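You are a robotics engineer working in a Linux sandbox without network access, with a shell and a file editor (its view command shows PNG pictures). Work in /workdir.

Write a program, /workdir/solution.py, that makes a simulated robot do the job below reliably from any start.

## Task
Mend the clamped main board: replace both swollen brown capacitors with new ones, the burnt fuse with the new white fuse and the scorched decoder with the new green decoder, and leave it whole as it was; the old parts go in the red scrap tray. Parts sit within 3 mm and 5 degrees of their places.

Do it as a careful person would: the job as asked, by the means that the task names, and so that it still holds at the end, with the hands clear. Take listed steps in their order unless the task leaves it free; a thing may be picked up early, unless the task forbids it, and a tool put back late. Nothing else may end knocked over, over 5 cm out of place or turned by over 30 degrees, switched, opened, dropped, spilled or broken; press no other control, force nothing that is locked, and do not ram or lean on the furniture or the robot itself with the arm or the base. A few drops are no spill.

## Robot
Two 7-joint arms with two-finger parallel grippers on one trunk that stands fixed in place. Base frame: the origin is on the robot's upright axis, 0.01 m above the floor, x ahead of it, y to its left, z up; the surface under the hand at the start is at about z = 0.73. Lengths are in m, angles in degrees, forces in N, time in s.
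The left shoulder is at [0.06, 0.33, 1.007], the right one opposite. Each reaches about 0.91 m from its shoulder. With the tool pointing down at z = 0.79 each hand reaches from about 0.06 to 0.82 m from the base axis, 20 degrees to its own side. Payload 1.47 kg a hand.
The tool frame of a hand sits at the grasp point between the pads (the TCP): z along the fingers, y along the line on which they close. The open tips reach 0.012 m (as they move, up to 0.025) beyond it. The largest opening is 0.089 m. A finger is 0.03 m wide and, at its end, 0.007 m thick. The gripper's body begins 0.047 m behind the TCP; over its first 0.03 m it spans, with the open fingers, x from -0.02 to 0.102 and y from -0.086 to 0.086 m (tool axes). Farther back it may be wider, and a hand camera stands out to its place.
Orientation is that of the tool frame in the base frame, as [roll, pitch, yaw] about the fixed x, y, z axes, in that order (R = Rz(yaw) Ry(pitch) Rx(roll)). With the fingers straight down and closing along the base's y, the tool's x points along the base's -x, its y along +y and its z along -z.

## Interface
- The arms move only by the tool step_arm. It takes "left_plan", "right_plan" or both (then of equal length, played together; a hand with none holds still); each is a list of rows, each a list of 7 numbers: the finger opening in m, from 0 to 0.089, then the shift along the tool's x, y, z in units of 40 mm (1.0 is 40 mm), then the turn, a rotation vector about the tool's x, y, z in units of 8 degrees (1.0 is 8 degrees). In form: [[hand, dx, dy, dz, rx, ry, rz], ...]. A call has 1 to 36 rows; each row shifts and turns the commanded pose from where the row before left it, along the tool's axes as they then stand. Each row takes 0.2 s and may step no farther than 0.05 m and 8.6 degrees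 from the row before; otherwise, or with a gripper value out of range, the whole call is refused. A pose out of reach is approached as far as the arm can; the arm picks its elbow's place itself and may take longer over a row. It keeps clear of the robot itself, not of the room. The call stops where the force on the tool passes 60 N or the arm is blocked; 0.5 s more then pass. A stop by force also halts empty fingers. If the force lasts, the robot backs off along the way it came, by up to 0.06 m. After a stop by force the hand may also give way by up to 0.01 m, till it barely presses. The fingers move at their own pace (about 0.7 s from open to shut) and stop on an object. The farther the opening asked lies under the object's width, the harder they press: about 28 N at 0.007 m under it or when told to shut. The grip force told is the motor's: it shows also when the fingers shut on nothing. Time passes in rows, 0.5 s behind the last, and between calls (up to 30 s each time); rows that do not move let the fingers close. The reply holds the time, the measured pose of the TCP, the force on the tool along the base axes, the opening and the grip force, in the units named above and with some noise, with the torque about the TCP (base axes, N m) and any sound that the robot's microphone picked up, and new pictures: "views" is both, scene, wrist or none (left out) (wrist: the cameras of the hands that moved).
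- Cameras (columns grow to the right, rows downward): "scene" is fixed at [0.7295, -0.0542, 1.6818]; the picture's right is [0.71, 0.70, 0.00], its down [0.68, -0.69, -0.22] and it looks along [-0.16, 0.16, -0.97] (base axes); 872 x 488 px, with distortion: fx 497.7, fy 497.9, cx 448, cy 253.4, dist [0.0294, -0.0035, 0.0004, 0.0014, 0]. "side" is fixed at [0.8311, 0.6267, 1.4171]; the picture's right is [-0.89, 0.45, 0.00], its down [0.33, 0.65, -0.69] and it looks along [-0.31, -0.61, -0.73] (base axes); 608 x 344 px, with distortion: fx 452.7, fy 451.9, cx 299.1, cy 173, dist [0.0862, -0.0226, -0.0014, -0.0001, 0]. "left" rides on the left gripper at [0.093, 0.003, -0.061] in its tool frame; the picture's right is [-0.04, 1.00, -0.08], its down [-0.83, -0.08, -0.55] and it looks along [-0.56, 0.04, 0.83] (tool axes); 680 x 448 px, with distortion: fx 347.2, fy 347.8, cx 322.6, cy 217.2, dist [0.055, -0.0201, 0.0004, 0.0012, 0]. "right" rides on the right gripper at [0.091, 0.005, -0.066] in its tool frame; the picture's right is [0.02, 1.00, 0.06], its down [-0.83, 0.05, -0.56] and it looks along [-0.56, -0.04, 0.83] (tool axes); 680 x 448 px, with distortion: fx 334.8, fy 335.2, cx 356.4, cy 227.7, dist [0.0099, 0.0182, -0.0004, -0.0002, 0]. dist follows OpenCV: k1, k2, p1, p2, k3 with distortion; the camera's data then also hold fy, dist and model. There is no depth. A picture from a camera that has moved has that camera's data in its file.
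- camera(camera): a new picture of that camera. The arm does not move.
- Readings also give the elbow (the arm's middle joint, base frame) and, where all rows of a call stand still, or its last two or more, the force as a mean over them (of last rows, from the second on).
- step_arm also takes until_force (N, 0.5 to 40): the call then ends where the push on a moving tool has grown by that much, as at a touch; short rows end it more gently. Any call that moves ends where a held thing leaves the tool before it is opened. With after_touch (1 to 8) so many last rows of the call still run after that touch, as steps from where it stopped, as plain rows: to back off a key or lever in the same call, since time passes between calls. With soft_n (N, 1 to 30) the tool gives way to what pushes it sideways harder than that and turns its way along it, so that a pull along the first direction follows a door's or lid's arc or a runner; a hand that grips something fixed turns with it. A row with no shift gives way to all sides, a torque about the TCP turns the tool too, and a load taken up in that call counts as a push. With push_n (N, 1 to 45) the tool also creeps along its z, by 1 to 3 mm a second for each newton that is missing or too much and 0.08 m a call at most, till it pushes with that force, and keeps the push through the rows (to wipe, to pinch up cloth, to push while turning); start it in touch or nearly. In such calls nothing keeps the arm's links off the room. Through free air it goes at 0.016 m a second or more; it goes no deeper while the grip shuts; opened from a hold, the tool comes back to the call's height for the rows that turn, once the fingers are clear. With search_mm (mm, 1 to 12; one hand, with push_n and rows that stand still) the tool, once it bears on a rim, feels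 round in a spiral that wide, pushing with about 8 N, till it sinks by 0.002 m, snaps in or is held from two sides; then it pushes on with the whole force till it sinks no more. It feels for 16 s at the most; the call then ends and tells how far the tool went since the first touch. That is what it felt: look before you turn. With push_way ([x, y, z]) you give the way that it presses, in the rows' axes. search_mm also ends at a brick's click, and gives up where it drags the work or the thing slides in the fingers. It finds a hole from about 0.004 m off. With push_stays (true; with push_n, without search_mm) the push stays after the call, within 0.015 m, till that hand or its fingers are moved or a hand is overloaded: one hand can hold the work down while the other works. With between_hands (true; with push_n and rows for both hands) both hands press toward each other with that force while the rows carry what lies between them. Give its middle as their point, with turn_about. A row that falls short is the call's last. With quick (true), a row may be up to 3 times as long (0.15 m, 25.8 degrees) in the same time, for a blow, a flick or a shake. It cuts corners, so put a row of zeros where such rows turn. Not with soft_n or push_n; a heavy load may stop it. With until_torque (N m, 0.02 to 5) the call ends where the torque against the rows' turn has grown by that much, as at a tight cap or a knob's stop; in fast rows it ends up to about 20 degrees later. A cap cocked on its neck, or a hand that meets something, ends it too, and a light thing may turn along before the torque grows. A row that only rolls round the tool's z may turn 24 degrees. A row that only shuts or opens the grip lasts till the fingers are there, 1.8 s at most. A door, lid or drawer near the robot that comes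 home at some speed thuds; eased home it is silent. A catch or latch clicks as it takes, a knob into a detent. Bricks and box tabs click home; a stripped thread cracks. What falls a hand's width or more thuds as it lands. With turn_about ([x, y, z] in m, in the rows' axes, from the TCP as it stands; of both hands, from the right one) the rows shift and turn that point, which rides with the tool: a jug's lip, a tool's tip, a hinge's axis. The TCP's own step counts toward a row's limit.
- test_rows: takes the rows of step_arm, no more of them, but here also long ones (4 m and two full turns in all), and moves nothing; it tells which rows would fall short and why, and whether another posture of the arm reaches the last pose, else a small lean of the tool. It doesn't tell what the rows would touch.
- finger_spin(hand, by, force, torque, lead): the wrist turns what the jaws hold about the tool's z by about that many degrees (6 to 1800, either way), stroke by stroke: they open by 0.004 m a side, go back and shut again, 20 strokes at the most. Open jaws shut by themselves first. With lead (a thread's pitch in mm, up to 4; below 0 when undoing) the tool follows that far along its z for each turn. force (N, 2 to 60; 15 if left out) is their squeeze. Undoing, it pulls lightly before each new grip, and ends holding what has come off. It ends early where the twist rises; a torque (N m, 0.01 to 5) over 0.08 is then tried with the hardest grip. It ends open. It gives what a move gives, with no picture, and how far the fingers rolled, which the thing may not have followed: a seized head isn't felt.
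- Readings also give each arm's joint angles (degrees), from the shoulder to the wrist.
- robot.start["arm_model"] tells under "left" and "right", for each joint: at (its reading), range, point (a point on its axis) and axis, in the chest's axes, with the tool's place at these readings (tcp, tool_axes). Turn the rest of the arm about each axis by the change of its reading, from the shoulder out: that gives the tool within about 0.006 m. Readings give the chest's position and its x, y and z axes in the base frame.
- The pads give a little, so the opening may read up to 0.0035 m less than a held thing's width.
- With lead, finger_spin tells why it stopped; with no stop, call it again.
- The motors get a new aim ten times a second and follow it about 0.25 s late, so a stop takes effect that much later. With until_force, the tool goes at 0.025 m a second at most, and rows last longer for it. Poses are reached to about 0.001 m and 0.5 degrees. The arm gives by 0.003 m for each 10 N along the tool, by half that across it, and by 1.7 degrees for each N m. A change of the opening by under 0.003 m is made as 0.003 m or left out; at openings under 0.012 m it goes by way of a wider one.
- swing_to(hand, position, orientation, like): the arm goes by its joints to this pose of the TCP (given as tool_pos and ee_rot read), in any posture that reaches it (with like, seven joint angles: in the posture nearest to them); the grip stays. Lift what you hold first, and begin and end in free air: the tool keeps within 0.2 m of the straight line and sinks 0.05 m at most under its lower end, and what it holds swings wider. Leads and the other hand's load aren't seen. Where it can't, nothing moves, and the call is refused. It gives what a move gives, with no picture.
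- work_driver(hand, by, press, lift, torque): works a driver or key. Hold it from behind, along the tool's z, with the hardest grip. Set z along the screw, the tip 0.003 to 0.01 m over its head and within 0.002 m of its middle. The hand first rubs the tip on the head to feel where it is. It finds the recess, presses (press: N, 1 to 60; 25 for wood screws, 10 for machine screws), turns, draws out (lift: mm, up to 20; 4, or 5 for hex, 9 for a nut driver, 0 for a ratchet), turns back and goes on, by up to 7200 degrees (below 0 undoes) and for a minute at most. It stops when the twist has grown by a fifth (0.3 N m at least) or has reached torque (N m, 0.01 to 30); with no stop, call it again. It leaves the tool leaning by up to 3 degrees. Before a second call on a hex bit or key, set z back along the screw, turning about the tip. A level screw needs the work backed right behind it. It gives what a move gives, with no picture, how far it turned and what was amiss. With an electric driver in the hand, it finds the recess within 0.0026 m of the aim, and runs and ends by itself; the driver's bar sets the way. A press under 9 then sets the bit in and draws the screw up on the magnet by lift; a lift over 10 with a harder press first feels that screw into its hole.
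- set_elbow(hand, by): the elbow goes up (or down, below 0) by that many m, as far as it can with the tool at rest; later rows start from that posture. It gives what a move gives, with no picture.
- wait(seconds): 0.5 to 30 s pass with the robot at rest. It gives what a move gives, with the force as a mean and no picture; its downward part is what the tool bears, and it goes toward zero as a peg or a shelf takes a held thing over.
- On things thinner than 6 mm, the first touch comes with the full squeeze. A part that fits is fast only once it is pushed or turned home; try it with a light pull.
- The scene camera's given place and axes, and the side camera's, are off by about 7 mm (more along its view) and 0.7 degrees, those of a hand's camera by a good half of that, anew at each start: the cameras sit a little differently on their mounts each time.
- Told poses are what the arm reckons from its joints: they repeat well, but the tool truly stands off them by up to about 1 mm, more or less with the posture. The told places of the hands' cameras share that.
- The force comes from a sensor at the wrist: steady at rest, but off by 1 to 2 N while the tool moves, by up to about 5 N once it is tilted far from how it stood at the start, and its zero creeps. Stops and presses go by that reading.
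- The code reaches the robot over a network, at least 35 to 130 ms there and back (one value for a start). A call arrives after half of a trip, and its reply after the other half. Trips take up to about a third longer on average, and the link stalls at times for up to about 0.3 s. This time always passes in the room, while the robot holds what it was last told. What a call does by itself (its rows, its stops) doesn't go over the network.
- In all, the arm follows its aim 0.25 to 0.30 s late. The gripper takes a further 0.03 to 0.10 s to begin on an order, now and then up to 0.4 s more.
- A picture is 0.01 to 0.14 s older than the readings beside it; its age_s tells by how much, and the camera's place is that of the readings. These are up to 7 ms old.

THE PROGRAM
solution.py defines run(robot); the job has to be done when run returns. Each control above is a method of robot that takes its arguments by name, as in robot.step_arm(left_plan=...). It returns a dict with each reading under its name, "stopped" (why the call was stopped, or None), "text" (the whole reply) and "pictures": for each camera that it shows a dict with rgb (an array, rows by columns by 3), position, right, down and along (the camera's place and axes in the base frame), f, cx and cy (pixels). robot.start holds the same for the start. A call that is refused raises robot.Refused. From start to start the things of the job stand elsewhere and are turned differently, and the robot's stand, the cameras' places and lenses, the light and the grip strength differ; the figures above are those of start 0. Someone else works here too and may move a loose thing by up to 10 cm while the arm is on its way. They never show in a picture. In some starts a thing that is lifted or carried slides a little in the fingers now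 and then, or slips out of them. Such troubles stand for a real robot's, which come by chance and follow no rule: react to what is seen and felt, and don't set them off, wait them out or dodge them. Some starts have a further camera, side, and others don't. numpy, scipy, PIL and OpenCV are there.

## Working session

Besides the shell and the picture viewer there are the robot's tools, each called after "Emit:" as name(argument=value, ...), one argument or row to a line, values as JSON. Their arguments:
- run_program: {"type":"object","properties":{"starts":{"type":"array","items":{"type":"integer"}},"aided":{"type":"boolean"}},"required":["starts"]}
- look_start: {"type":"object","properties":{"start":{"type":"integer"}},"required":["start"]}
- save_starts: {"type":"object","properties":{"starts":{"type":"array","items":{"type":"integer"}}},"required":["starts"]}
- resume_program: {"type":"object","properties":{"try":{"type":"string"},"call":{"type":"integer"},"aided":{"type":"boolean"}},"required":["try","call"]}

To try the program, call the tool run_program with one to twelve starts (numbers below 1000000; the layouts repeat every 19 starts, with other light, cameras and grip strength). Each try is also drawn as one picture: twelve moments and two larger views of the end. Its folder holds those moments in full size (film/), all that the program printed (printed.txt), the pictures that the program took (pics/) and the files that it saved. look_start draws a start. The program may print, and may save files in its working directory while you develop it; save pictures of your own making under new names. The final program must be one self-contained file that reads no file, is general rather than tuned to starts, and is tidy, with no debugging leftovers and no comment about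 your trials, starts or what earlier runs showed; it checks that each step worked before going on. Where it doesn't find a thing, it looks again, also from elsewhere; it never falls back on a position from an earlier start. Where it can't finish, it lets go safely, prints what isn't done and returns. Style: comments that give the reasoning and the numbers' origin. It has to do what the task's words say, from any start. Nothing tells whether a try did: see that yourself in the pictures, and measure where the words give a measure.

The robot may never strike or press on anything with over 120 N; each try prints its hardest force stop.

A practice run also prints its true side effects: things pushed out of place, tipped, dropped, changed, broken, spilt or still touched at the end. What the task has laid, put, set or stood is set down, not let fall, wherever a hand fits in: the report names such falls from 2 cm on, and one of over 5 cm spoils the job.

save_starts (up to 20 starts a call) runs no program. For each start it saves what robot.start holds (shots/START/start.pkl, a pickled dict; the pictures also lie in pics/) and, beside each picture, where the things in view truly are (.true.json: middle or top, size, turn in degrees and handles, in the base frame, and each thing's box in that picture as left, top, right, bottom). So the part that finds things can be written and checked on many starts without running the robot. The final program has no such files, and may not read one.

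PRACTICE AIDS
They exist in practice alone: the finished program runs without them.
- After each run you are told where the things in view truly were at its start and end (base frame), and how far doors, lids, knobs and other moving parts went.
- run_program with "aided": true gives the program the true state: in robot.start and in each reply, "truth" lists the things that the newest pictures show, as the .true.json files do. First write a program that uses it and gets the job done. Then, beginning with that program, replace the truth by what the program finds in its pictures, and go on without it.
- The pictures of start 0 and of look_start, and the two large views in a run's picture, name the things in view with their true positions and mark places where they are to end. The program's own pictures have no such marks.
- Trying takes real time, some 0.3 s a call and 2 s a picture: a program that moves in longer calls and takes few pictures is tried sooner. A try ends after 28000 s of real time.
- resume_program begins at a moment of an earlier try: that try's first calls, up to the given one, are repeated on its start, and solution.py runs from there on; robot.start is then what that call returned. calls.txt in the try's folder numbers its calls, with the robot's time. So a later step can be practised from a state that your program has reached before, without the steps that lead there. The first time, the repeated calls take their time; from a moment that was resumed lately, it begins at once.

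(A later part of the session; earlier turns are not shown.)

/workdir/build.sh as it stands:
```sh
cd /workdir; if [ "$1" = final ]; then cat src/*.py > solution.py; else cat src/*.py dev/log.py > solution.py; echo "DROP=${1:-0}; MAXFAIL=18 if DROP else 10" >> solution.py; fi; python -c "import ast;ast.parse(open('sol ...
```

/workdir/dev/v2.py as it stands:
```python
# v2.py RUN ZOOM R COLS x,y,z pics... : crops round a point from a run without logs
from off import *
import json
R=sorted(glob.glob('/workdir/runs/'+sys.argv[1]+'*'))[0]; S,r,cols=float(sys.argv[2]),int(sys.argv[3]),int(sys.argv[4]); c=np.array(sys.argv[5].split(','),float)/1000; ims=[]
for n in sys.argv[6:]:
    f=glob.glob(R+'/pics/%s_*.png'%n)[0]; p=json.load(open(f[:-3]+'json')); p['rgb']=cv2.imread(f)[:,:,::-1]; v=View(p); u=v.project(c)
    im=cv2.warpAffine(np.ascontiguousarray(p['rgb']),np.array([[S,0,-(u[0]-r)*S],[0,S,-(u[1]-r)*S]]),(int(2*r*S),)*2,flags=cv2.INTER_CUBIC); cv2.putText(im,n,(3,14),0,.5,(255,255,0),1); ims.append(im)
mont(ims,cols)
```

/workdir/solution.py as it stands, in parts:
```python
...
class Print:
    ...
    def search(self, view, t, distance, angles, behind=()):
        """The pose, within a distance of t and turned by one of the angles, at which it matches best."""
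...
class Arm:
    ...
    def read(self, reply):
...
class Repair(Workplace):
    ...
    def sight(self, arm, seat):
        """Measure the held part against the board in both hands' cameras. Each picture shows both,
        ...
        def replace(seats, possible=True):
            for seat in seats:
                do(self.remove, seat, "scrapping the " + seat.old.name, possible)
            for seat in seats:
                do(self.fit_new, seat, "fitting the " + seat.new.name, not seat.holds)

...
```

Emit:
run_program(
  starts=[155,156,157,158,159,160,161,162,163,164,165,166],
)

```text
start 155: the program ran to its end; ended at 928 s after 610 calls; force stops 0; side effects: none; picture: runs/040_start155/film.png
truly, at the start (base frame, m): clamped main board middle [0.6, -0.016, 0.771], turned -88.0 degrees; new blue capacitor middle [0.671, 0.23, 0.763], turned 145.0 degrees; new blue capacitor middle [0.707, 0.154, 0.755], turned 18.0 degrees; new white fuse middle [0.5, 0.207, 0.755], turned 71.0 degrees; new green decoder middle [0.507, -0.041, 0.756], turned 0.0 degrees; tin shield cover middle [0.619, -0.062, 0.795], turned -88.0 degrees; swollen brown capacitor middle [0.57, 0.048, 0.796], turned -88.0 degrees; swollen brown capacitor middle [0.627, 0.05, 0.796], turned -88.0 degrees; burnt fuse middle [0.562, -0.015, 0.786], turned -88.0 degrees; red scrap tray top [0.622, -0.264, 0.756], turned -88.0 degrees; red scrap tray middle [0.622, -0.264, 0.767], turned -88.0 degrees; slate work mat middle [0.59, -0.023, 0.754], turned -88.0 degrees
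truly, at the end (base frame, m): clamped main board middle [0.599, -0.016, 0.771], turned -88.0 degrees; new blue capacitor middle [0.626, 0.05, 0.796], turned -88.0 degrees; new blue capacitor middle [0.569, 0.048, 0.796], turned -88.0 degrees; new white fuse middle [0.562, -0.015, 0.787], turned 92.0 degrees; new green decoder middle [0.618, -0.062, 0.792], turned -88.0 degrees; tin shield cover middle [0.618, -0.062, 0.795], turned -88.0 degrees; swollen brown capacitor middle [0.645, -0.226, 0.767], turned 75.0 degrees; swollen brown capacitor middle [0.651, -0.287, 0.767], turned -128.0 degrees; burnt fuse middle [0.617, -0.262, 0.76], turned -127.0 degrees; scorched decoder middle [0.595, -0.242, 0.76], turned -88.0 degrees; red scrap tray top [0.623, -0.264, 0.756], turned -88.0 degrees; blue cloth middle [0.581, -0.535, 0.765], its own corners [[0.712, -0.579, 0.745], [0.665, -0.505, 0.745], [0.515, -0.474, 0.745], [0.452, -0.619, 0.766]], 28% lying open; red scrap tray middle [0.623, -0.264, 0.767], turned -88.0 degrees
Trouble: the fingers met something beside the new capacitor
The board is mended.

start 156: the program ran to its end; ended at 4281 s after 3165 calls; force stops 0; side effects: mb can1 was dropped, not set down; picture: runs/040_start156/film.png
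truly, at the start (base frame, m): clamped main board middle [0.617, -0.026, 0.768], turned -92.0 degrees; new blue capacitor middle [0.74, -0.036, 0.753], turned 89.0 degrees; new blue capacitor middle [0.8, 0.192, 0.753], turned -15.0 degrees; new white fuse middle [0.547, 0.236, 0.753], turned -108.0 degrees; new green decoder middle [0.516, -0.032, 0.754], turned 20.0 degrees; tin shield cover middle [0.633, -0.074, 0.792], turned -92.0 degrees; swollen brown capacitor middle [0.593, 0.039, 0.793], turned -92.0 degrees; swollen brown capacitor middle [0.649, 0.036, 0.793], turned -92.0 degrees; burnt fuse middle [0.58, -0.023, 0.784], turned -92.0 degrees; red scrap tray top [0.645, -0.255, 0.754], turned -89.0 degrees; slate work mat middle [0.616, -0.017, 0.751], turned -89.0 degrees; red scrap tray middle [0.645, -0.255, 0.763], turned -89.0 degrees
truly, at the end (base frame, m): clamped main board middle [0.62, -0.027, 0.768], turned -93.0 degrees; new blue capacitor middle [0.463, -0.258, 0.753], turned 46.0 degrees; new blue capacitor middle [0.368, -0.164, 0.753], turned -170.0 degrees; new white fuse middle [0.584, -0.024, 0.784], turned -93.0 degrees; new green decoder middle [0.636, -0.075, 0.79], turned -92.0 degrees; tin shield cover middle [0.636, -0.075, 0.792], turned -93.0 degrees; swollen brown capacitor middle [0.679, -0.297, 0.764], turned -144.0 degrees; swollen brown capacitor middle [0.626, -0.242, 0.764], turned -125.0 degrees; burnt fuse middle [0.664, -0.289, 0.757], turned -95.0 degrees; scorched decoder middle [0.638, -0.285, 0.757], turned -95.0 degrees; red scrap tray top [0.646, -0.255, 0.754], turned -89.0 degrees; blue cloth middle [0.602, -0.528, 0.763], its own corners [[0.733, -0.574, 0.743], [0.687, -0.5, 0.743], [0.537, -0.467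, 0.743], [0.473, -0.611, 0.764]], 28% lying open; red scrap tray middle [0.646, -0.255, 0.763], turned -89.0 degrees
Trouble: the right hand missed the new capacitor
Trouble: the new capacitor has slipped away
Trouble: the new capacitor did not go in
Trouble: the new capacitor did not go in
Trouble: the new capacitor did not go in
Trouble: the new capacitor did not go in
Trouble: the new capacitor did not go in
Trouble: the new capacitor did not go in
Trouble: the new capacitor did not go in
Trouble: the new capacitor did not go in
Trouble: the new capacitor did not go in
Trouble: the new capacitor did not go in
Trouble: the new capacitor did not go in
Trouble: the new capacitor did not go in
Not done: fitting the new capacitor; fitting the new capacitor

start 157: the program ran to its end; ended at 901 s after 612 calls; force stops 0; side effects: none; picture: runs/040_start157/film.png
truly, at the start (base frame, m): clamped main board middle [0.604, -0.097, 0.769], turned -87.0 degrees; new blue capacitor middle [0.702, 0.081, 0.761], turned 180.0 degrees; new blue capacitor middle [0.757, 0.146, 0.754], turned 167.0 degrees; new white fuse middle [0.56, 0.212, 0.754], turned -111.0 degrees; new green decoder middle [0.542, 0.102, 0.755], turned 58.0 degrees; tin shield cover middle [0.623, -0.142, 0.792], turned -87.0 degrees; swollen brown capacitor middle [0.574, -0.036, 0.793], turned -87.0 degrees; swollen brown capacitor middle [0.629, -0.033, 0.793], turned -87.0 degrees; burnt fuse middle [0.568, -0.097, 0.784], turned -87.0 degrees; red scrap tray top [0.606, -0.297, 0.755], turned -95.0 degrees; red scrap tray middle [0.606, -0.297, 0.766], turned -95.0 degrees; slate work mat middle [0.601, -0.062, 0.752], turned -95.0 degrees; blue cloth middle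 [0.545, -0.557, 0.764], its own corners [[0.671, -0.613, 0.744], [0.631, -0.535, 0.744], [0.485, -0.49, 0.744], [0.409, -0.629, 0.765]], 28% lying open
truly, at the end (base frame, m): clamped main board middle [0.603, -0.096, 0.769], turned -87.0 degrees; new blue capacitor middle [0.628, -0.032, 0.793], turned -87.0 degrees; new blue capacitor middle [0.573, -0.035, 0.793], turned -87.0 degrees; new white fuse middle [0.567, -0.096, 0.784], turned -87.0 degrees; new green decoder middle [0.623, -0.141, 0.79], turned -87.0 degrees; tin shield cover middle [0.623, -0.141, 0.792], turned -87.0 degrees; swollen brown capacitor middle [0.613, -0.338, 0.766], turned 83.0 degrees; swollen brown capacitor middle [0.628, -0.285, 0.766], turned -75.0 degrees; burnt fuse middle [0.566, -0.3, 0.758], turned -94.0 degrees; scorched decoder middle [0.581, -0.311, 0.761], turned -80.0 degrees; red scrap tray top [0.606, -0.297, 0.755], turned -94.0 degrees; blue cloth middle [0.545, -0.557, 0.764], its own corners [[0.671, -0.613, 0.744], [0.631, -0.535, 0.744], [0.485, -0.49, 0.744], [0.409, -0.629, 0.765]], 28% lying open; red scrap tray middle [0.606, -0.297, 0.766], turned -94.0 degrees
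The board is mended.

start 158: the program ran to its end; ended at 1020 s after 697 calls; force stops 1, the hardest at 60 N; side effects: none; picture: runs/040_start158/film.png
truly, at the start (base frame, m): clamped main board middle [0.589, -0.15, 0.772], turned -88.0 degrees; new blue capacitor middle [0.716, 0.013, 0.756], turned -117.0 degrees; new blue capacitor middle [0.798, -0.216, 0.756], turned 173.0 degrees; new white fuse middle [0.558, 0.155, 0.756], turned -27.0 degrees; new green decoder middle [0.455, -0.006, 0.749], turned -113.0 degrees; tin shield cover middle [0.608, -0.197, 0.796], turned -88.0 degrees; swollen brown capacitor middle [0.559, -0.086, 0.797], turned -88.0 degrees; swollen brown capacitor middle [0.616, -0.084, 0.797], turned -88.0 degrees; burnt fuse middle [0.551, -0.149, 0.788], turned -88.0 degrees; red scrap tray top [0.597, -0.356, 0.757], turned -92.0 degrees; red scrap tray middle [0.597, -0.356, 0.767], turned -92.0 degrees; slate work mat middle [0.581, -0.113, 0.755], turned -92.0 degrees; blue cloth middle [0.537, -0.622, 0.766], its own corners [[0.665, -0.676, 0.746], [0.623, -0.599, 0.746], [0.476, -0.557, 0.746], [0.403, -0.698, 0.768]], 28% lying open
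truly, at the end (base frame, m): clamped main board middle [0.589, -0.149, 0.772], turned -88.0 degrees; new blue capacitor middle [0.559, -0.085, 0.797], turned -88.0 degrees; new blue capacitor middle [0.616, -0.083, 0.797], turned -88.0 degrees; new white fuse middle [0.551, -0.149, 0.788], turned -88.0 degrees; new green decoder middle [0.608, -0.196, 0.794], turned -88.0 degrees; tin shield cover middle [0.608, -0.196, 0.796], turned -88.0 degrees; swollen brown capacitor middle [0.602, -0.393, 0.768], turned -103.0 degrees; swollen brown capacitor middle [0.624, -0.357, 0.768], turned -75.0 degrees; burnt fuse middle [0.548, -0.333, 0.76], turned -89.0 degrees; scorched decoder middle [0.59, -0.33, 0.761], turned -51.0 degrees; red scrap tray top [0.597, -0.356, 0.757], turned -92.0 degrees; red scrap tray middle [0.597, -0.356, 0.767], turned -92.0 degrees; blue cloth middle [0.537, -0.622, 0.766], its own corners [[0.665, -0.676, 0.746], [0.623, -0.599, 0.746], [0.476, -0.557, 0.746], [0.403, -0.698, 0.768]], 28% lying open; slate work mat middle [0.581, -0.113, 0.755], turned -92.0 degrees
The board is mended.

start 159: the program ran to its end; ended at 1000 s after 649 calls; force stops 0; side effects: none; picture: runs/040_start159/film.png
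truly, at the start (base frame, m): clamped main board middle [0.647, -0.039, 0.767], turned -87.0 degrees; new blue capacitor middle [0.708, 0.095, 0.759], turned -34.0 degrees; new blue capacitor middle [0.811, 0.221, 0.751], turned -46.0 degrees; new white fuse middle [0.629, 0.293, 0.751], turned -122.0 degrees; new green decoder middle [0.599, 0.203, 0.752], turned -40.0 degrees; tin shield cover middle [0.668, -0.085, 0.791], turned -87.0 degrees; swollen brown capacitor middle [0.616, 0.024, 0.792], turned -87.0 degrees; swollen brown capacitor middle [0.673, 0.027, 0.792], turned -87.0 degrees; burnt fuse middle [0.61, -0.039, 0.783], turned -87.0 degrees; red scrap tray top [0.684, -0.239, 0.752], turned -90.0 degrees; red scrap tray middle [0.684, -0.239, 0.762], turned -90.0 degrees; slate work mat middle [0.66, 0.002, 0.75], turned -90.0 degrees; blue cloth middle [0.634, -0.509, 0.761], its own corners [[0.763, -0.558, 0.741], [0.719, -0.483, 0.741], [0.57, -0.446, 0.741], [0.503, -0.589, 0.762]], 28% lying open
truly, at the end (base frame, m): clamped main board middle [0.647, -0.039, 0.767], turned -87.0 degrees; new blue capacitor middle [0.673, 0.028, 0.792], turned -87.0 degrees; new blue capacitor middle [0.616, 0.025, 0.792], turned -87.0 degrees; new white fuse middle [0.609, -0.039, 0.782], turned -87.0 degrees; new green decoder middle [0.667, -0.085, 0.789], turned -86.0 degrees; tin shield cover middle [0.667, -0.085, 0.791], turned -87.0 degrees; swollen brown capacitor middle [0.723, -0.203, 0.763], turned 29.0 degrees; swollen brown capacitor middle [0.673, -0.203, 0.763], turned 59.0 degrees; burnt fuse middle [0.684, -0.255, 0.755], turned -87.0 degrees; scorched decoder middle [0.65, -0.266, 0.756], turned -81.0 degrees; red scrap tray top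 [0.684, -0.239, 0.752], turned -90.0 degrees; blue cloth middle [0.634, -0.509, 0.761], its own corners [[0.763, -0.558, 0.741], [0.719, -0.483, 0.741], [0.57, -0.446, 0.741], [0.503, -0.589, 0.762]], 28% lying open; red scrap tray middle [0.684, -0.239, 0.762], turned -90.0 degrees
Trouble: the left hand missed the new fuse
The board is mended.

start 160: the program ran to its end; ended at 999 s after 649 calls; force stops 0; side effects: none; picture: runs/040_start160/film.png
truly, at the start (base frame, m): clamped main board middle [0.646, -0.008, 0.761], turned -80.0 degrees; new blue capacitor middle [0.782, 0.305, 0.746], turned -31.0 degrees; new blue capacitor middle [0.716, 0.169, 0.753], turned 135.0 degrees; new white fuse middle [0.556, 0.326, 0.746], turned -64.0 degrees; new green decoder middle [0.551, 0.102, 0.747], turned -10.0 degrees; tin shield cover middle [0.67, -0.049, 0.783], turned -80.0 degrees; swollen brown capacitor middle [0.609, 0.047, 0.785], turned -80.0 degrees; swollen brown capacitor middle [0.662, 0.057, 0.785], turned -80.0 degrees; burnt fuse middle [0.611, -0.013, 0.776], turned -80.0 degrees; red scrap tray top [0.677, -0.196, 0.747], turned -89.0 degrees; red scrap tray middle [0.677, -0.196, 0.758], turned -89.0 degrees; slate work mat middle [0.649, 0.032, 0.745], turned -89.0 degrees; blue cloth middle [0.636, -0.479, 0.757], its own corners [[0.767, -0.525, 0.736], [0.72, -0.451, 0.736], [0.571, -0.418, 0.736], [0.507, -0.563, 0.758]], 28% lying open
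truly, at the end (base frame, m): clamped main board middle [0.645, -0.008, 0.761], turned -80.0 degrees; new blue capacitor middle [0.609, 0.048, 0.785], turned -79.0 degrees; new blue capacitor middle [0.662, 0.057, 0.785], turned -80.0 degrees; new white fuse middle [0.61, -0.012, 0.775], turned -80.0 degrees; new green decoder middle [0.67, -0.049, 0.781], turned -80.0 degrees; tin shield cover middle [0.67, -0.049, 0.783], turned -80.0 degrees; swollen brown capacitor middle [0.672, -0.163, 0.758], turned -76.0 degrees; swollen brown capacitor middle [0.656, -0.203, 0.757], turned 55.0 degrees; burnt fuse middle [0.694, -0.204, 0.75], turned -179.0 degrees; scorched decoder middle [0.681, -0.226, 0.751], turned -100.0 degrees; red scrap tray top [0.677, -0.196, 0.747], turned -89.0 degrees; blue cloth middle [0.636, -0.479, 0.757], its own corners [[0.767, -0.525, 0.736], [0.72, -0.451, 0.736], [0.571, -0.418, 0.736], [0.507, -0.563, 0.758]], 28% lying open; red scrap tray middle [0.677, -0.196, 0.758], turned -89.0 degrees
The board is mended.

start 161: the program ran to its end; ended at 985 s after 631 calls; force stops 0; side effects: none; picture: runs/040_start161/film.png
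truly, at the start (base frame, m): clamped main board middle [0.639, 0.013, 0.758], turned -106.0 degrees; new blue capacitor middle [0.804, 0.285, 0.742], turned 97.0 degrees; new blue capacitor middle [0.736, 0.165, 0.75], turned -100.0 degrees; new white fuse middle [0.617, 0.268, 0.742], turned -137.0 degrees; new green decoder middle [0.593, 0.224, 0.743], turned 170.0 degrees; tin shield cover middle [0.644, -0.037, 0.782], turned -106.0 degrees; swollen brown capacitor middle [0.631, 0.083, 0.783], turned -106.0 degrees; swollen brown capacitor middle [0.685, 0.067, 0.783], turned -106.0 degrees; burnt fuse middle [0.604, 0.025, 0.773], turned -106.0 degrees; red scrap tray top [0.642, -0.209, 0.743], turned -97.0 degrees; red scrap tray middle [0.642, -0.209, 0.752], turned -97.0 degrees; slate work mat middle [0.646, 0.032, 0.741], turned -97.0 degrees; blue cloth middle [0.562, -0.473, 0.752], its own corners [[0.685, -0.536, 0.732], [0.649, -0.456, 0.732], [0.506, -0.403, 0.732], [0.422, -0.537, 0.753]], 28% lying open
truly, at the end (base frame, m): clamped main board middle [0.639, 0.013, 0.758], turned -106.0 degrees; new blue capacitor middle [0.685, 0.067, 0.784], turned -106.0 degrees; new blue capacitor middle [0.63, 0.083, 0.783], turned -106.0 degrees; new white fuse middle [0.604, 0.025, 0.774], turned 74.0 degrees; new green decoder middle [0.643, -0.037, 0.779], turned -106.0 degrees; tin shield cover middle [0.643, -0.037, 0.782], turned -105.0 degrees; swollen brown capacitor middle [0.621, -0.174, 0.754], turned -159.0 degrees; swollen brown capacitor middle [0.654, -0.23, 0.754], turned -149.0 degrees; burnt fuse middle [0.66, -0.191, 0.746], turned -105.0 degrees; scorched decoder middle [0.673, -0.191, 0.748], turned -105.0 degrees; red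 scrap tray top [0.642, -0.209, 0.743], turned -97.0 degrees; blue cloth middle [0.562, -0.473, 0.752], its own corners [[0.685, -0.536, 0.732], [0.649, -0.456, 0.732], [0.506, -0.403, 0.732], [0.422, -0.537, 0.753]], 28% lying open; red scrap tray middle [0.642, -0.209, 0.752], turned -97.0 degrees
Trouble: the right hand missed the new fuse
The board is mended.

start 162: the program ran to its end; ended at 916 s after 598 calls; force stops 0; side effects: none; picture: runs/040_start162/film.png
truly, at the start (base frame, m): clamped main board middle [0.67, 0.0, 0.766], turned -89.0 degrees; new blue capacitor middle [0.8, 0.006, 0.75], turned 88.0 degrees; new blue capacitor middle [0.729, 0.159, 0.758], turned -50.0 degrees; new white fuse middle [0.777, 0.303, 0.75], turned 101.0 degrees; new green decoder middle [0.629, 0.237, 0.751], turned 62.0 degrees; tin shield cover middle [0.688, -0.046, 0.79], turned -89.0 degrees; swollen brown capacitor middle [0.641, 0.064, 0.791], turned -89.0 degrees; swollen brown capacitor middle [0.697, 0.065, 0.791], turned -89.0 degrees; burnt fuse middle [0.632, 0.001, 0.781], turned -89.0 degrees; red scrap tray top [0.675, -0.238, 0.752], turned -96.0 degrees; red scrap tray middle [0.675, -0.238, 0.762], turned -96.0 degrees; slate work mat middle [0.675, 0.002, 0.749], turned -96.0 degrees; blue cloth middle [0.6, -0.504, 0.76], its own corners [[0.724, -0.565, 0.74], [0.687, -0.486, 0.74], [0.543, -0.435, 0.74], [0.462, -0.571, 0.762]], 28% lying open
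truly, at the end (base frame, m): clamped main board middle [0.669, 0.001, 0.766], turned -89.0 degrees; new blue capacitor middle [0.697, 0.065, 0.792], turned -89.0 degrees; new blue capacitor middle [0.641, 0.064, 0.791], turned -89.0 degrees; new white fuse middle [0.632, 0.002, 0.781], turned 91.0 degrees; new green decoder middle [0.687, -0.046, 0.787], turned -88.0 degrees; tin shield cover middle [0.687, -0.046, 0.79], turned -89.0 degrees; swollen brown capacitor middle [0.688, -0.215, 0.762], turned -111.0 degrees; swollen brown capacitor middle [0.691, -0.269, 0.762], turned -126.0 degrees; burnt fuse middle [0.655, -0.254, 0.755], turned 171.0 degrees; scorched decoder middle [0.635, -0.271, 0.759], turned -87.0 degrees; red scrap tray top [0.675, -0.238, 0.752], turned -96.0 degrees; blue cloth middle [0.6, -0.504, 0.76], its own corners [[0.724, -0.565, 0.74], [0.687, -0.486, 0.74], [0.543, -0.435, 0.74], [0.462, -0.571, 0.762]], 28% lying open; red scrap tray middle [0.675, -0.238, 0.762], turned -96.0 degrees
The board is mended.

start 163: the program ran to its end; ended at 914 s after 608 calls; force stops 0; side effects: none; picture: runs/040_start163/film.png
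truly, at the start (base frame, m): clamped main board middle [0.643, 0.049, 0.766], turned -84.0 degrees; new blue capacitor middle [0.713, 0.207, 0.758], turned 8.0 degrees; new blue capacitor middle [0.738, 0.072, 0.758], turned 139.0 degrees; new white fuse middle [0.633, 0.348, 0.75], turned -54.0 degrees; new green decoder middle [0.538, 0.032, 0.749], turned 137.0 degrees; tin shield cover middle [0.665, 0.004, 0.79], turned -84.0 degrees; swollen brown capacitor middle [0.61, 0.111, 0.791], turned -84.0 degrees; swollen brown capacitor middle [0.666, 0.116, 0.791], turned -84.0 degrees; burnt fuse middle [0.606, 0.048, 0.781], turned -84.0 degrees; red scrap tray top [0.679, -0.177, 0.752], turned -88.0 degrees; red scrap tray middle [0.679, -0.177, 0.762], turned -88.0 degrees; slate work mat middle [0.647, 0.061, 0.749], turned -88.0 degrees
truly, at the end (base frame, m): clamped main board middle [0.643, 0.05, 0.766], turned -85.0 degrees; new blue capacitor middle [0.61, 0.111, 0.793], turned -85.0 degrees; new blue capacitor middle [0.666, 0.117, 0.792], turned -84.0 degrees; new white fuse middle [0.606, 0.048, 0.781], turned -85.0 degrees; new green decoder middle [0.665, 0.005, 0.787], turned -85.0 degrees; tin shield cover middle [0.665, 0.005, 0.79], turned -85.0 degrees; swollen brown capacitor middle [0.649, -0.162, 0.762], turned -115.0 degrees; swollen brown capacitor middle [0.71, -0.182, 0.762], turned -131.0 degrees; burnt fuse middle [0.69, -0.152, 0.755], turned -144.0 degrees; scorched decoder middle [0.671, -0.203, 0.756], turned -66.0 degrees; red scrap tray top [0.679, -0.177, 0.752], turned -88.0 degrees; blue cloth middle [0.667, -0.453, 0.76], its own corners [[0.8, -0.49, 0.74], [0.749, -0.419, 0.74], [0.597, -0.396, 0.74], [0.543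, -0.545, 0.762]], 28% lying open; red scrap tray middle [0.679, -0.177, 0.762], turned -88.0 degrees
The board is mended.

start 164: the program ran to its end; ended at 1122 s after 763 calls; force stops 0; side effects: none; picture: runs/040_start164/film.png
truly, at the start (base frame, m): clamped main board middle [0.616, -0.044, 0.765], turned -86.0 degrees; new blue capacitor middle [0.729, -0.108, 0.757], turned 117.0 degrees; new blue capacitor middle [0.718, 0.069, 0.757], turned 128.0 degrees; new white fuse middle [0.733, 0.237, 0.742], turned -167.0 degrees; new green decoder middle [0.492, 0.121, 0.743], turned 168.0 degrees; tin shield cover middle [0.636, -0.087, 0.787], turned -86.0 degrees; swollen brown capacitor middle [0.586, 0.016, 0.789], turned -86.0 degrees; swollen brown capacitor middle [0.64, 0.02, 0.789], turned -86.0 degrees; burnt fuse middle [0.581, -0.044, 0.78], turned -86.0 degrees; red scrap tray top [0.677, -0.29, 0.751], turned -86.0 degrees; slate work mat middle [0.639, -0.062, 0.748], turned -86.0 degrees
truly, at the end (base frame, m): clamped main board middle [0.616, -0.043, 0.765], turned -86.0 degrees; new blue capacitor middle [0.64, 0.02, 0.789], turned -86.0 degrees; new blue capacitor middle [0.586, 0.017, 0.789], turned -86.0 degrees; new white fuse middle [0.581, -0.044, 0.78], turned 94.0 degrees; new green decoder middle [0.636, -0.087, 0.785], turned -85.0 degrees; tin shield cover middle [0.636, -0.087, 0.787], turned -86.0 degrees; swollen brown capacitor middle [0.684, -0.321, 0.761], turned -93.0 degrees; swollen brown capacitor middle [0.678, -0.291, 0.768], turned -66.0 degrees; burnt fuse middle [0.66, -0.258, 0.754], turned -146.0 degrees; scorched decoder middle [0.711, -0.263, 0.755], turned -105.0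 degrees; red scrap tray top [0.677, -0.29, 0.751], turned -86.0 degrees; red scrap tray middle [0.677, -0.29, 0.761], turned -86.0 degrees; blue cloth middle [0.648, -0.574, 0.76], its own corners [[0.781, -0.614, 0.74], [0.731, -0.541, 0.74], [0.58, -0.515, 0.74], [0.523, -0.663, 0.761]], 28% lying open
Trouble: the new capacitor cannot be handed over as it is held
The board is mended.

start 165: the program ran to its end; ended at 1148 s after 788 calls; force stops 1, the hardest at 60 N; side effects: none; picture: runs/040_start165/film.png
truly, at the start (base frame, m): clamped main board middle [0.603, -0.03, 0.764], turned -85.0 degrees; new blue capacitor middle [0.732, -0.025, 0.749], turned -3.0 degrees; new blue capacitor middle [0.743, 0.25, 0.749], turned -125.0 degrees; new white fuse middle [0.573, 0.216, 0.749], turned -166.0 degrees; new green decoder middle [0.546, 0.146, 0.75], turned -126.0 degrees; tin shield cover middle [0.624, -0.075, 0.788], turned -85.0 degrees; swollen brown capacitor middle [0.571, 0.032, 0.789], turned -85.0 degrees; swollen brown capacitor middle [0.627, 0.037, 0.789], turned -85.0 degrees; burnt fuse middle [0.566, -0.031, 0.78], turned -85.0 degrees; red scrap tray top [0.632, -0.276, 0.75], turned -90.0 degrees; red scrap tray middle [0.632, -0.276, 0.76], turned -90.0 degrees; slate work mat middle [0.607, -0.036, 0.747], turned -90.0 degrees
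truly, at the end (base frame, m): clamped main board middle [0.603, -0.03, 0.764], turned -85.0 degrees; new blue capacitor middle [0.627, 0.037, 0.789], turned -85.0 degrees; new blue capacitor middle [0.571, 0.033, 0.789], turned -85.0 degrees; new white fuse middle [0.566, -0.03, 0.78], turned -85.0 degrees; new green decoder middle [0.624, -0.075, 0.786], turned -85.0 degrees; tin shield cover middle [0.624, -0.075, 0.788], turned -85.0 degrees; swollen brown capacitor middle [0.601, -0.263, 0.761], turned -111.0 degrees; swollen brown capacitor middle [0.654, -0.295, 0.761], turned 89.0 degrees; burnt fuse middle [0.648, -0.251, 0.753], turned -165.0 degrees; scorched decoder middle [0.618, -0.306, 0.754], turned -84.0 degrees; red scrap tray top [0.632, -0.276, 0.75], turned -90.0 degrees; blue cloth middle [0.583, -0.547, 0.759], its own corners [[0.713, -0.596, 0.739], [0.668, -0.52, 0.739], [0.519, -0.484, 0.739], [0.452, -0.628, 0.76]], 28% lying open; red scrap tray middle [0.632, -0.276, 0.76], turned -90.0 degrees
Trouble: the right hand missed the new capacitor
The board is mended.

start 166: the program ran to its end; ended at 1070 s after 679 calls; force stops 0; side effects: none; picture: runs/040_start166/film.png
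truly, at the start (base frame, m): clamped main board middle [0.606, 0.003, 0.764], turned -90.0 degrees; new blue capacitor middle [0.723, 0.043, 0.748], turned -144.0 degrees; new blue capacitor middle [0.708, 0.106, 0.748], turned -94.0 degrees; new white fuse middle [0.542, 0.214, 0.748], turned 148.0 degrees; new green decoder middle [0.471, 0.037, 0.746], turned 9.0 degrees; tin shield cover middle [0.623, -0.044, 0.787], turned -90.0 degrees; swollen brown capacitor middle [0.579, 0.067, 0.789], turned -90.0 degrees; swollen brown capacitor middle [0.636, 0.067, 0.789], turned -90.0 degrees; burnt fuse middle [0.569, 0.005, 0.779], turned -90.0 degrees; red scrap tray top [0.604, -0.255, 0.749], turned -91.0 degrees; red scrap tray middle [0.604, -0.255, 0.759], turned -91.0 degrees; slate work mat middle [0.584, -0.015, 0.747], turned -91.0 degrees
truly, at the end (base frame, m): clamped main board middle [0.606, 0.003, 0.764], turned -90.0 degrees; new blue capacitor middle [0.579, 0.068, 0.789], turned -90.0 degrees; new blue capacitor middle [0.635, 0.067, 0.789], turned -90.0 degrees; new white fuse middle [0.569, 0.005, 0.779], turned 90.0 degrees; new green decoder middle [0.623, -0.044, 0.785], turned -90.0 degrees; tin shield cover middle [0.623, -0.044, 0.787], turned -90.0 degrees; swollen brown capacitor middle [0.598, -0.296, 0.759], turned -16.0 degrees; swollen brown capacitor middle [0.588, -0.235, 0.76], turned -144.0 degrees; burnt fuse middle [0.595, -0.263, 0.752], turned -107.0 degrees; scorched decoder middle [0.634, -0.268, 0.753], turned -101.0 degrees; red scrap tray top [0.604, -0.255, 0.749], turned -91.0 degrees; blue cloth middle [0.549, -0.525, 0.758], its own corners [[0.678, -0.577, 0.738], [0.634, -0.501, 0.738], [0.487, -0.461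, 0.738], [0.417, -0.603, 0.759]], 28% lying open; red scrap tray middle [0.604, -0.255, 0.759], turned -91.0 degrees
Trouble: the new fuse has slipped away
The board is mended.
```

```bash
cd /workdir && P=$(ls runs/040_start156/pics | grep png | sort -n | sed 's/_.*//' | awk 'NR>5 && $1+0==p+1{printf "%s %s ",q,$1} {p=$1+0;q=$1}'); echo $P | cut -c1-420; cd dev; python v2.py 040_start156 3 50 4 649,36,793 $(echo $P | cut -d' ' -f5-16)
```

```text
251 252 273 274 302 303 305 306 336 337 340 341 373 374 452 453 470 471 500 501 503 504 529 530 532 533 558 559 561 562 587 588 635 636 654 655 684 685 687 688 718 719 721 722 751 752 754 755 788 789 865 866 885 886 915 916 918 919 945 946 948 949 975 976 978 979 1007 1008 1090 1091 1111 1112 1141 1142 1144 1145 1172 1173 1175 1176 1208 1209 1211 1212 1242 1243 1299 1300 1320 1321 1344 1345 1347 1348 1376 1377 1379 1
```

View /workdir/pics/m.png

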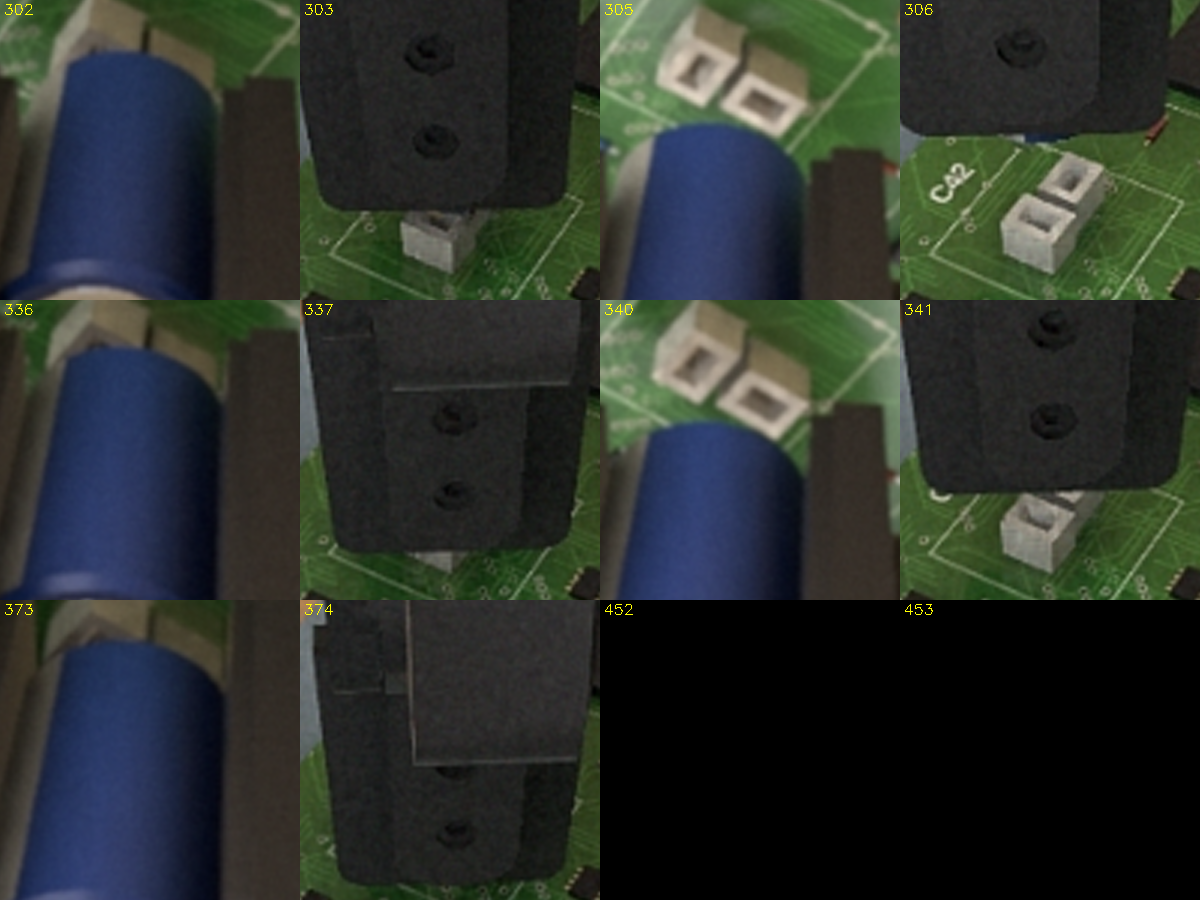

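```bash
cd /workdir && cat > dev/heights.py <<'E'
import glob,re,sys,numpy as np
for what in sys.argv[1:]:
  ok=[];again=[]
  for f in sorted(glob.glob('/workdir/runs/0[2-9]*/log.txt')):
    run=f.split('/')[-2]
    if int(run[:3])<24: continue
    L=open(f).read().split('\n'); ev=[]; on=False; k=1.27
    for l in L:
        if l.startswith('# survey'): k=float(re.search(r'\) (1\.\d+)',l).group(1))
        if l.startswith('# >> set_in'): on=what in l; pushed=False
        if not on: continue
        if 'TOUCH' in l: pushed=True
        m=re.search(r'^# sight.*off T\(\[(.*?)\] \[(.*?)\]',l)
        if m:
            p=np.array(m.group(1).split(),float); ev.append(('push' if pushed else 'air',p[2]/k,np.hypot(*p[:2]),run)); pushed=False
        elif l.startswith('# >> press_home'): ev.append(('press',))
        elif 'snap' in l and l[0]!='#': ev.append(('snap',)); on=False
        elif l.startswith('# FAILED'): ev.append((l[9:],)); on=False
    for a,b,c in zip(ev,ev[1:],ev[2:]+[('',)]):
        if a[0]=='push':
            if b[0]=='press' and c[0]=='snap': ok.append(a[1])
            elif b[0]=='press': print('pressed in vain',a,c)
            elif b[0]!='snap': again.append('%.1f/%.1f(%s)'%(a[1],a[2],a[3].replace('_start',':')[1:]))
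  print(what,'height/k before a good press:',len(ok),np.percentile(ok,[0,10,25,50,75,90,100]).round(2) if ok else ''); print(' tried again (height/aside):',*sorted(again,key=lambda s:float(s.split('/')[0])))
E
python dev/heights.py capacitor decoder cover fuse; sh build.sh; sed -i 's/MAXFAIL=18 if DROP else 10/MAXFAIL=2/' solution.py
```

```text
pressed in vain ('push', np.float64(2.047244094488189), np.float64(3.138470965295043), '024_start3') ('in fit_new the new capacitor did not snap home',)
pressed in vain ('push', np.float64(2.3773006134969323), np.float64(1.252996408614167), '029_start112') ('in fit_new the new capacitor did not snap home',)
pressed in vain ('push', np.float64(2.7607361963190185), np.float64(0.7810249675906654), '029_start112') ('in press_home the new capacitor has slipped away',)
pressed in vain ('push', np.float64(2.7864023565002785), np.float64(1.3601470508735445), '029_start114') ('in press_home the new capacitor has slipped away',)
pressed in vain ('push', np.float64(2.6918998286972835), np.float64(0.9433981132056605), '030_start122') ('in fit_new the new capacitor did not snap home',)
capacitor height/k before a good press: 28 [1.82 2.01 2.22 2.38 2.54 2.66 2.81]
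 tried again (height/aside): 2.2/1.3(29:112) 3.2/1.1(28:109) 4.0/1.4(29:112) 4.7/1.0(28:109) 4.9/1.0(32:129) 5.2/0.4(39:145) 5.4/0.6(30:117)
decoder height/k before a good press: 0 
 tried again (height/aside): 4.9/0.8(26:100)
cover height/k before a good press: 6 [0.24 0.43 0.62 0.74 0.9  1.02 1.13]
 tried again (height/aside):
pressed in vain ('push', np.float64(1.1628808434762383), np.float64(0.8246211251235321), '028_start105') ('in fit_new the new fuse did not snap home',)
fuse height/k before a good press: 10 [-2.26 -1.08 -0.51  0.89  1.61  1.86  2.17]
 tried again (height/aside): 1.7/1.9(35:133) 2.4/2.5(34:133) 3.8/1.0(34:133) 4.6/0.9(34:133) 5.2/1.2(34:133) 6.7/4.1(28:105)
```

Emit:
run_program(
  starts=[156],
)

```text
start 156: the program ran to its end; ended at 975 s after 732 calls; force stops 0; side effects: mb can2 is still touched; picture: runs/041_start156/film.png
truly, at the start (base frame, m): clamped main board middle [0.617, -0.026, 0.768], turned -92.0 degrees; new blue capacitor middle [0.74, -0.036, 0.753], turned 89.0 degrees; new blue capacitor middle [0.8, 0.192, 0.753], turned -15.0 degrees; new white fuse middle [0.547, 0.236, 0.753], turned -108.0 degrees; new green decoder middle [0.516, -0.032, 0.754], turned 20.0 degrees; tin shield cover middle [0.633, -0.074, 0.792], turned -92.0 degrees; swollen brown capacitor middle [0.593, 0.039, 0.793], turned -92.0 degrees; swollen brown capacitor middle [0.649, 0.036, 0.793], turned -92.0 degrees; burnt fuse middle [0.58, -0.023, 0.784], turned -92.0 degrees; red scrap tray top [0.645, -0.255, 0.754], turned -89.0 degrees; slate work mat middle [0.616, -0.017, 0.751], turned -89.0 degrees; red scrap tray middle [0.645, -0.255, 0.763], turned -89.0 degrees
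truly, at the end (base frame, m): clamped main board middle [0.618, -0.027, 0.768], turned -93.0 degrees; new blue capacitor middle [0.286, 0.302, 0.753], turned -168.0 degrees; new blue capacitor middle [0.652, 0.033, 0.815], turned -164.0 degrees; new white fuse middle [0.547, 0.236, 0.753], turned -108.0 degrees; new green decoder middle [0.516, -0.032, 0.754], turned 20.0 degrees; tin shield cover middle [0.633, -0.075, 0.792], turned -93.0 degrees; swollen brown capacitor middle [0.637, -0.3, 0.764], turned 58.0 degrees; swollen brown capacitor middle [0.677, -0.263, 0.764], turned -115.0 degrees; burnt fuse middle [0.581, -0.024, 0.784], turned -93.0 degrees; red scrap tray top [0.645, -0.255, 0.754], turned -89.0 degrees; slate work mat middle [0.616, -0.017, 0.751], turned -89.0 degrees; red scrap tray middle [0.645, -0.255, 0.763], turned -89.0 degrees
Trouble: the new capacitor did not go in
Trouble: the new capacitor did not go in
s)
    ~~~~^^^^^^^^^^^^
  File "solution.py", line 2354, in g
    try: r=f(*a,**k)
           ~^^^^^^^^
  File "solution.py", line 2202, in fit_new
    self.set_in(arm, seat)
    ~~~~~~~~~~~^^^^^^^^^^^
  File "solution.py", line 2357, in g
    if L.fails>MAXFAIL: raise RuntimeError('too many failures')
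                        ^^^^^^^^^^^^^^^^^^^^^^^^^^^^^^^^^^^^^^^
RuntimeError: too many failures
```

```bash
cd /workdir && cp dev/final_040.py solution.py; grep -E "^# (survey|>> (set_in|press_home)|FAILED|sight)|snap" runs/041_start156/log.txt | sed -E 's/T\(//g' | cut -c1-110 | head -60
```

```text
# survey [617.6 -26.1 773.8] [0.0 0.0 -92.0]) 1.2832 [616.6 -17.0 749.2] [0.0 0.0 -89.0]) [645.1 -253.0 749.2]
# >> set_in (left seat:capacitor)
# sight held [-1.1 -0.1 24.7] [-180.0 -1.0 60.0]) off [-0.9 -1.0 15.2] [0.0 1.0 -0.0])
# sight held [-1.4 -0.3 18.7] [179.0 -1.0 58.0]) off [-0.3 0.4 5.5] [-1.0 0.0 2.0])
# sight held [-1.5 -0.3 18.3] [179.0 -1.0 58.0]) off [-0.8 1.3 18.5] [-1.0 1.0 2.0])
# sight held [-2.9 -0.3 15.1] [178.0 -1.0 65.0]) off [-1.0 -0.6 4.0] [-0.0 -0.0 -7.0])
# sight held [-2.7 -0.3 14.5] [178.0 -1.0 66.0]) off [-0.7 -0.5 16.9] [-1.0 -0.0 -7.0])
# sight held [-4.0 -0.4 12.6] [173.0 -4.0 62.0]) off [-0.7 -0.9 1.8] [-5.0 3.0 4.0])
# sight held [-4.1 -0.4 12.5] [173.0 -4.0 61.0]) off [-0.2 -0.8 14.5] [-5.0 3.0 4.0])
# sight held [-4.9 -0.4 11.5] [172.0 -10.0 38.0]) off [0.6 2.3 -0.7] [-3.0 4.0 24.0])
# FAILED in set_in the new capacitor did not go in
# >> set_in (left seat:capacitor)
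# sight held [-1.6 -0.1 25.8] [179.0 -1.0 60.0]) off [-1.0 -2.0 14.5] [-1.0 1.0 -0.0])
# sight held [-1.6 -0.3 19.9] [178.0 -2.0 59.0]) off [-0.0 0.6 5.4] [-1.0 1.0 1.0])
# sight held [-1.9 -0.3 19.9] [178.0 -2.0 59.0]) off [0.2 0.8 18.0] [-1.0 1.0 1.0])
# sight held [-1.6 -0.1 13.3] [175.0 -2.0 66.0]) off [0.2 1.1 3.0] [-3.0 0.0 -7.0])
# sight held [-2.0 -0.3 13.8] [175.0 -4.0 57.0]) off [1.4 -2.1 17.1] [0.0 1.0 9.0])
# sight held [-2.0 -0.1 9.1] [177.0 -7.0 22.0]) off [-0.5 0.1 3.9] [-1.0 1.0 34.0])
# sight held [-3.1 -0.4 10.2] [177.0 -6.0 23.0]) off [-1.3 -0.0 15.6] [-1.0 0.0 33.0])
# sight held [-0.1 -0.5 3.9] [178.0 -7.0 17.0]) off [2.3 3.4 4.7] [-0.0 1.0 6.0])
# FAILED in set_in the new capacitor did not go in
# >> set_in (left seat:capacitor)
# sight held [-1.5 -0.1 26.0] [180.0 -0.0 60.0]) off [-1.0 -2.1 13.8] [-0.0 0.0 0.0])
# sight held [-1.7 -0.3 19.3] [178.0 -2.0 58.0]) off [0.1 0.7 5.9] [-2.0 1.0 2.0])
# sight held [-1.6 -0.2 19.8] [178.0 -2.0 58.0]) off [-0.0 0.4 18.4] [-2.0 2.0 2.0])
# sight held [-1.8 -0.1 14.7] [178.0 -1.0 56.0]) off [-0.3 0.1 5.3] [-0.0 -1.0 2.0])
# sight held [-1.6 -0.1 14.5] [178.0 -2.0 58.0]) off [-1.1 0.6 17.5] [-0.0 -0.0 0.0])
# sight held [-4.0 -0.4 11.6] [179.0 -3.0 20.0]) off [-1.4 -1.5 2.8] [0.0 -0.0 38.0])
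# sight held [-4.2 -0.4 12.3] [-179.0 -3.0 -14.0]) off [-1.9 -1.4 14.2] [-0.0 -0.0 72.0])
# sight held [-1.8 -0.5 6.2] [-178.0 -9.0 -15.0]) off [2.5 0.6 3.5] [1.0 6.0 0.0])
# FAILED in set_in the new capacitor did not go in
```

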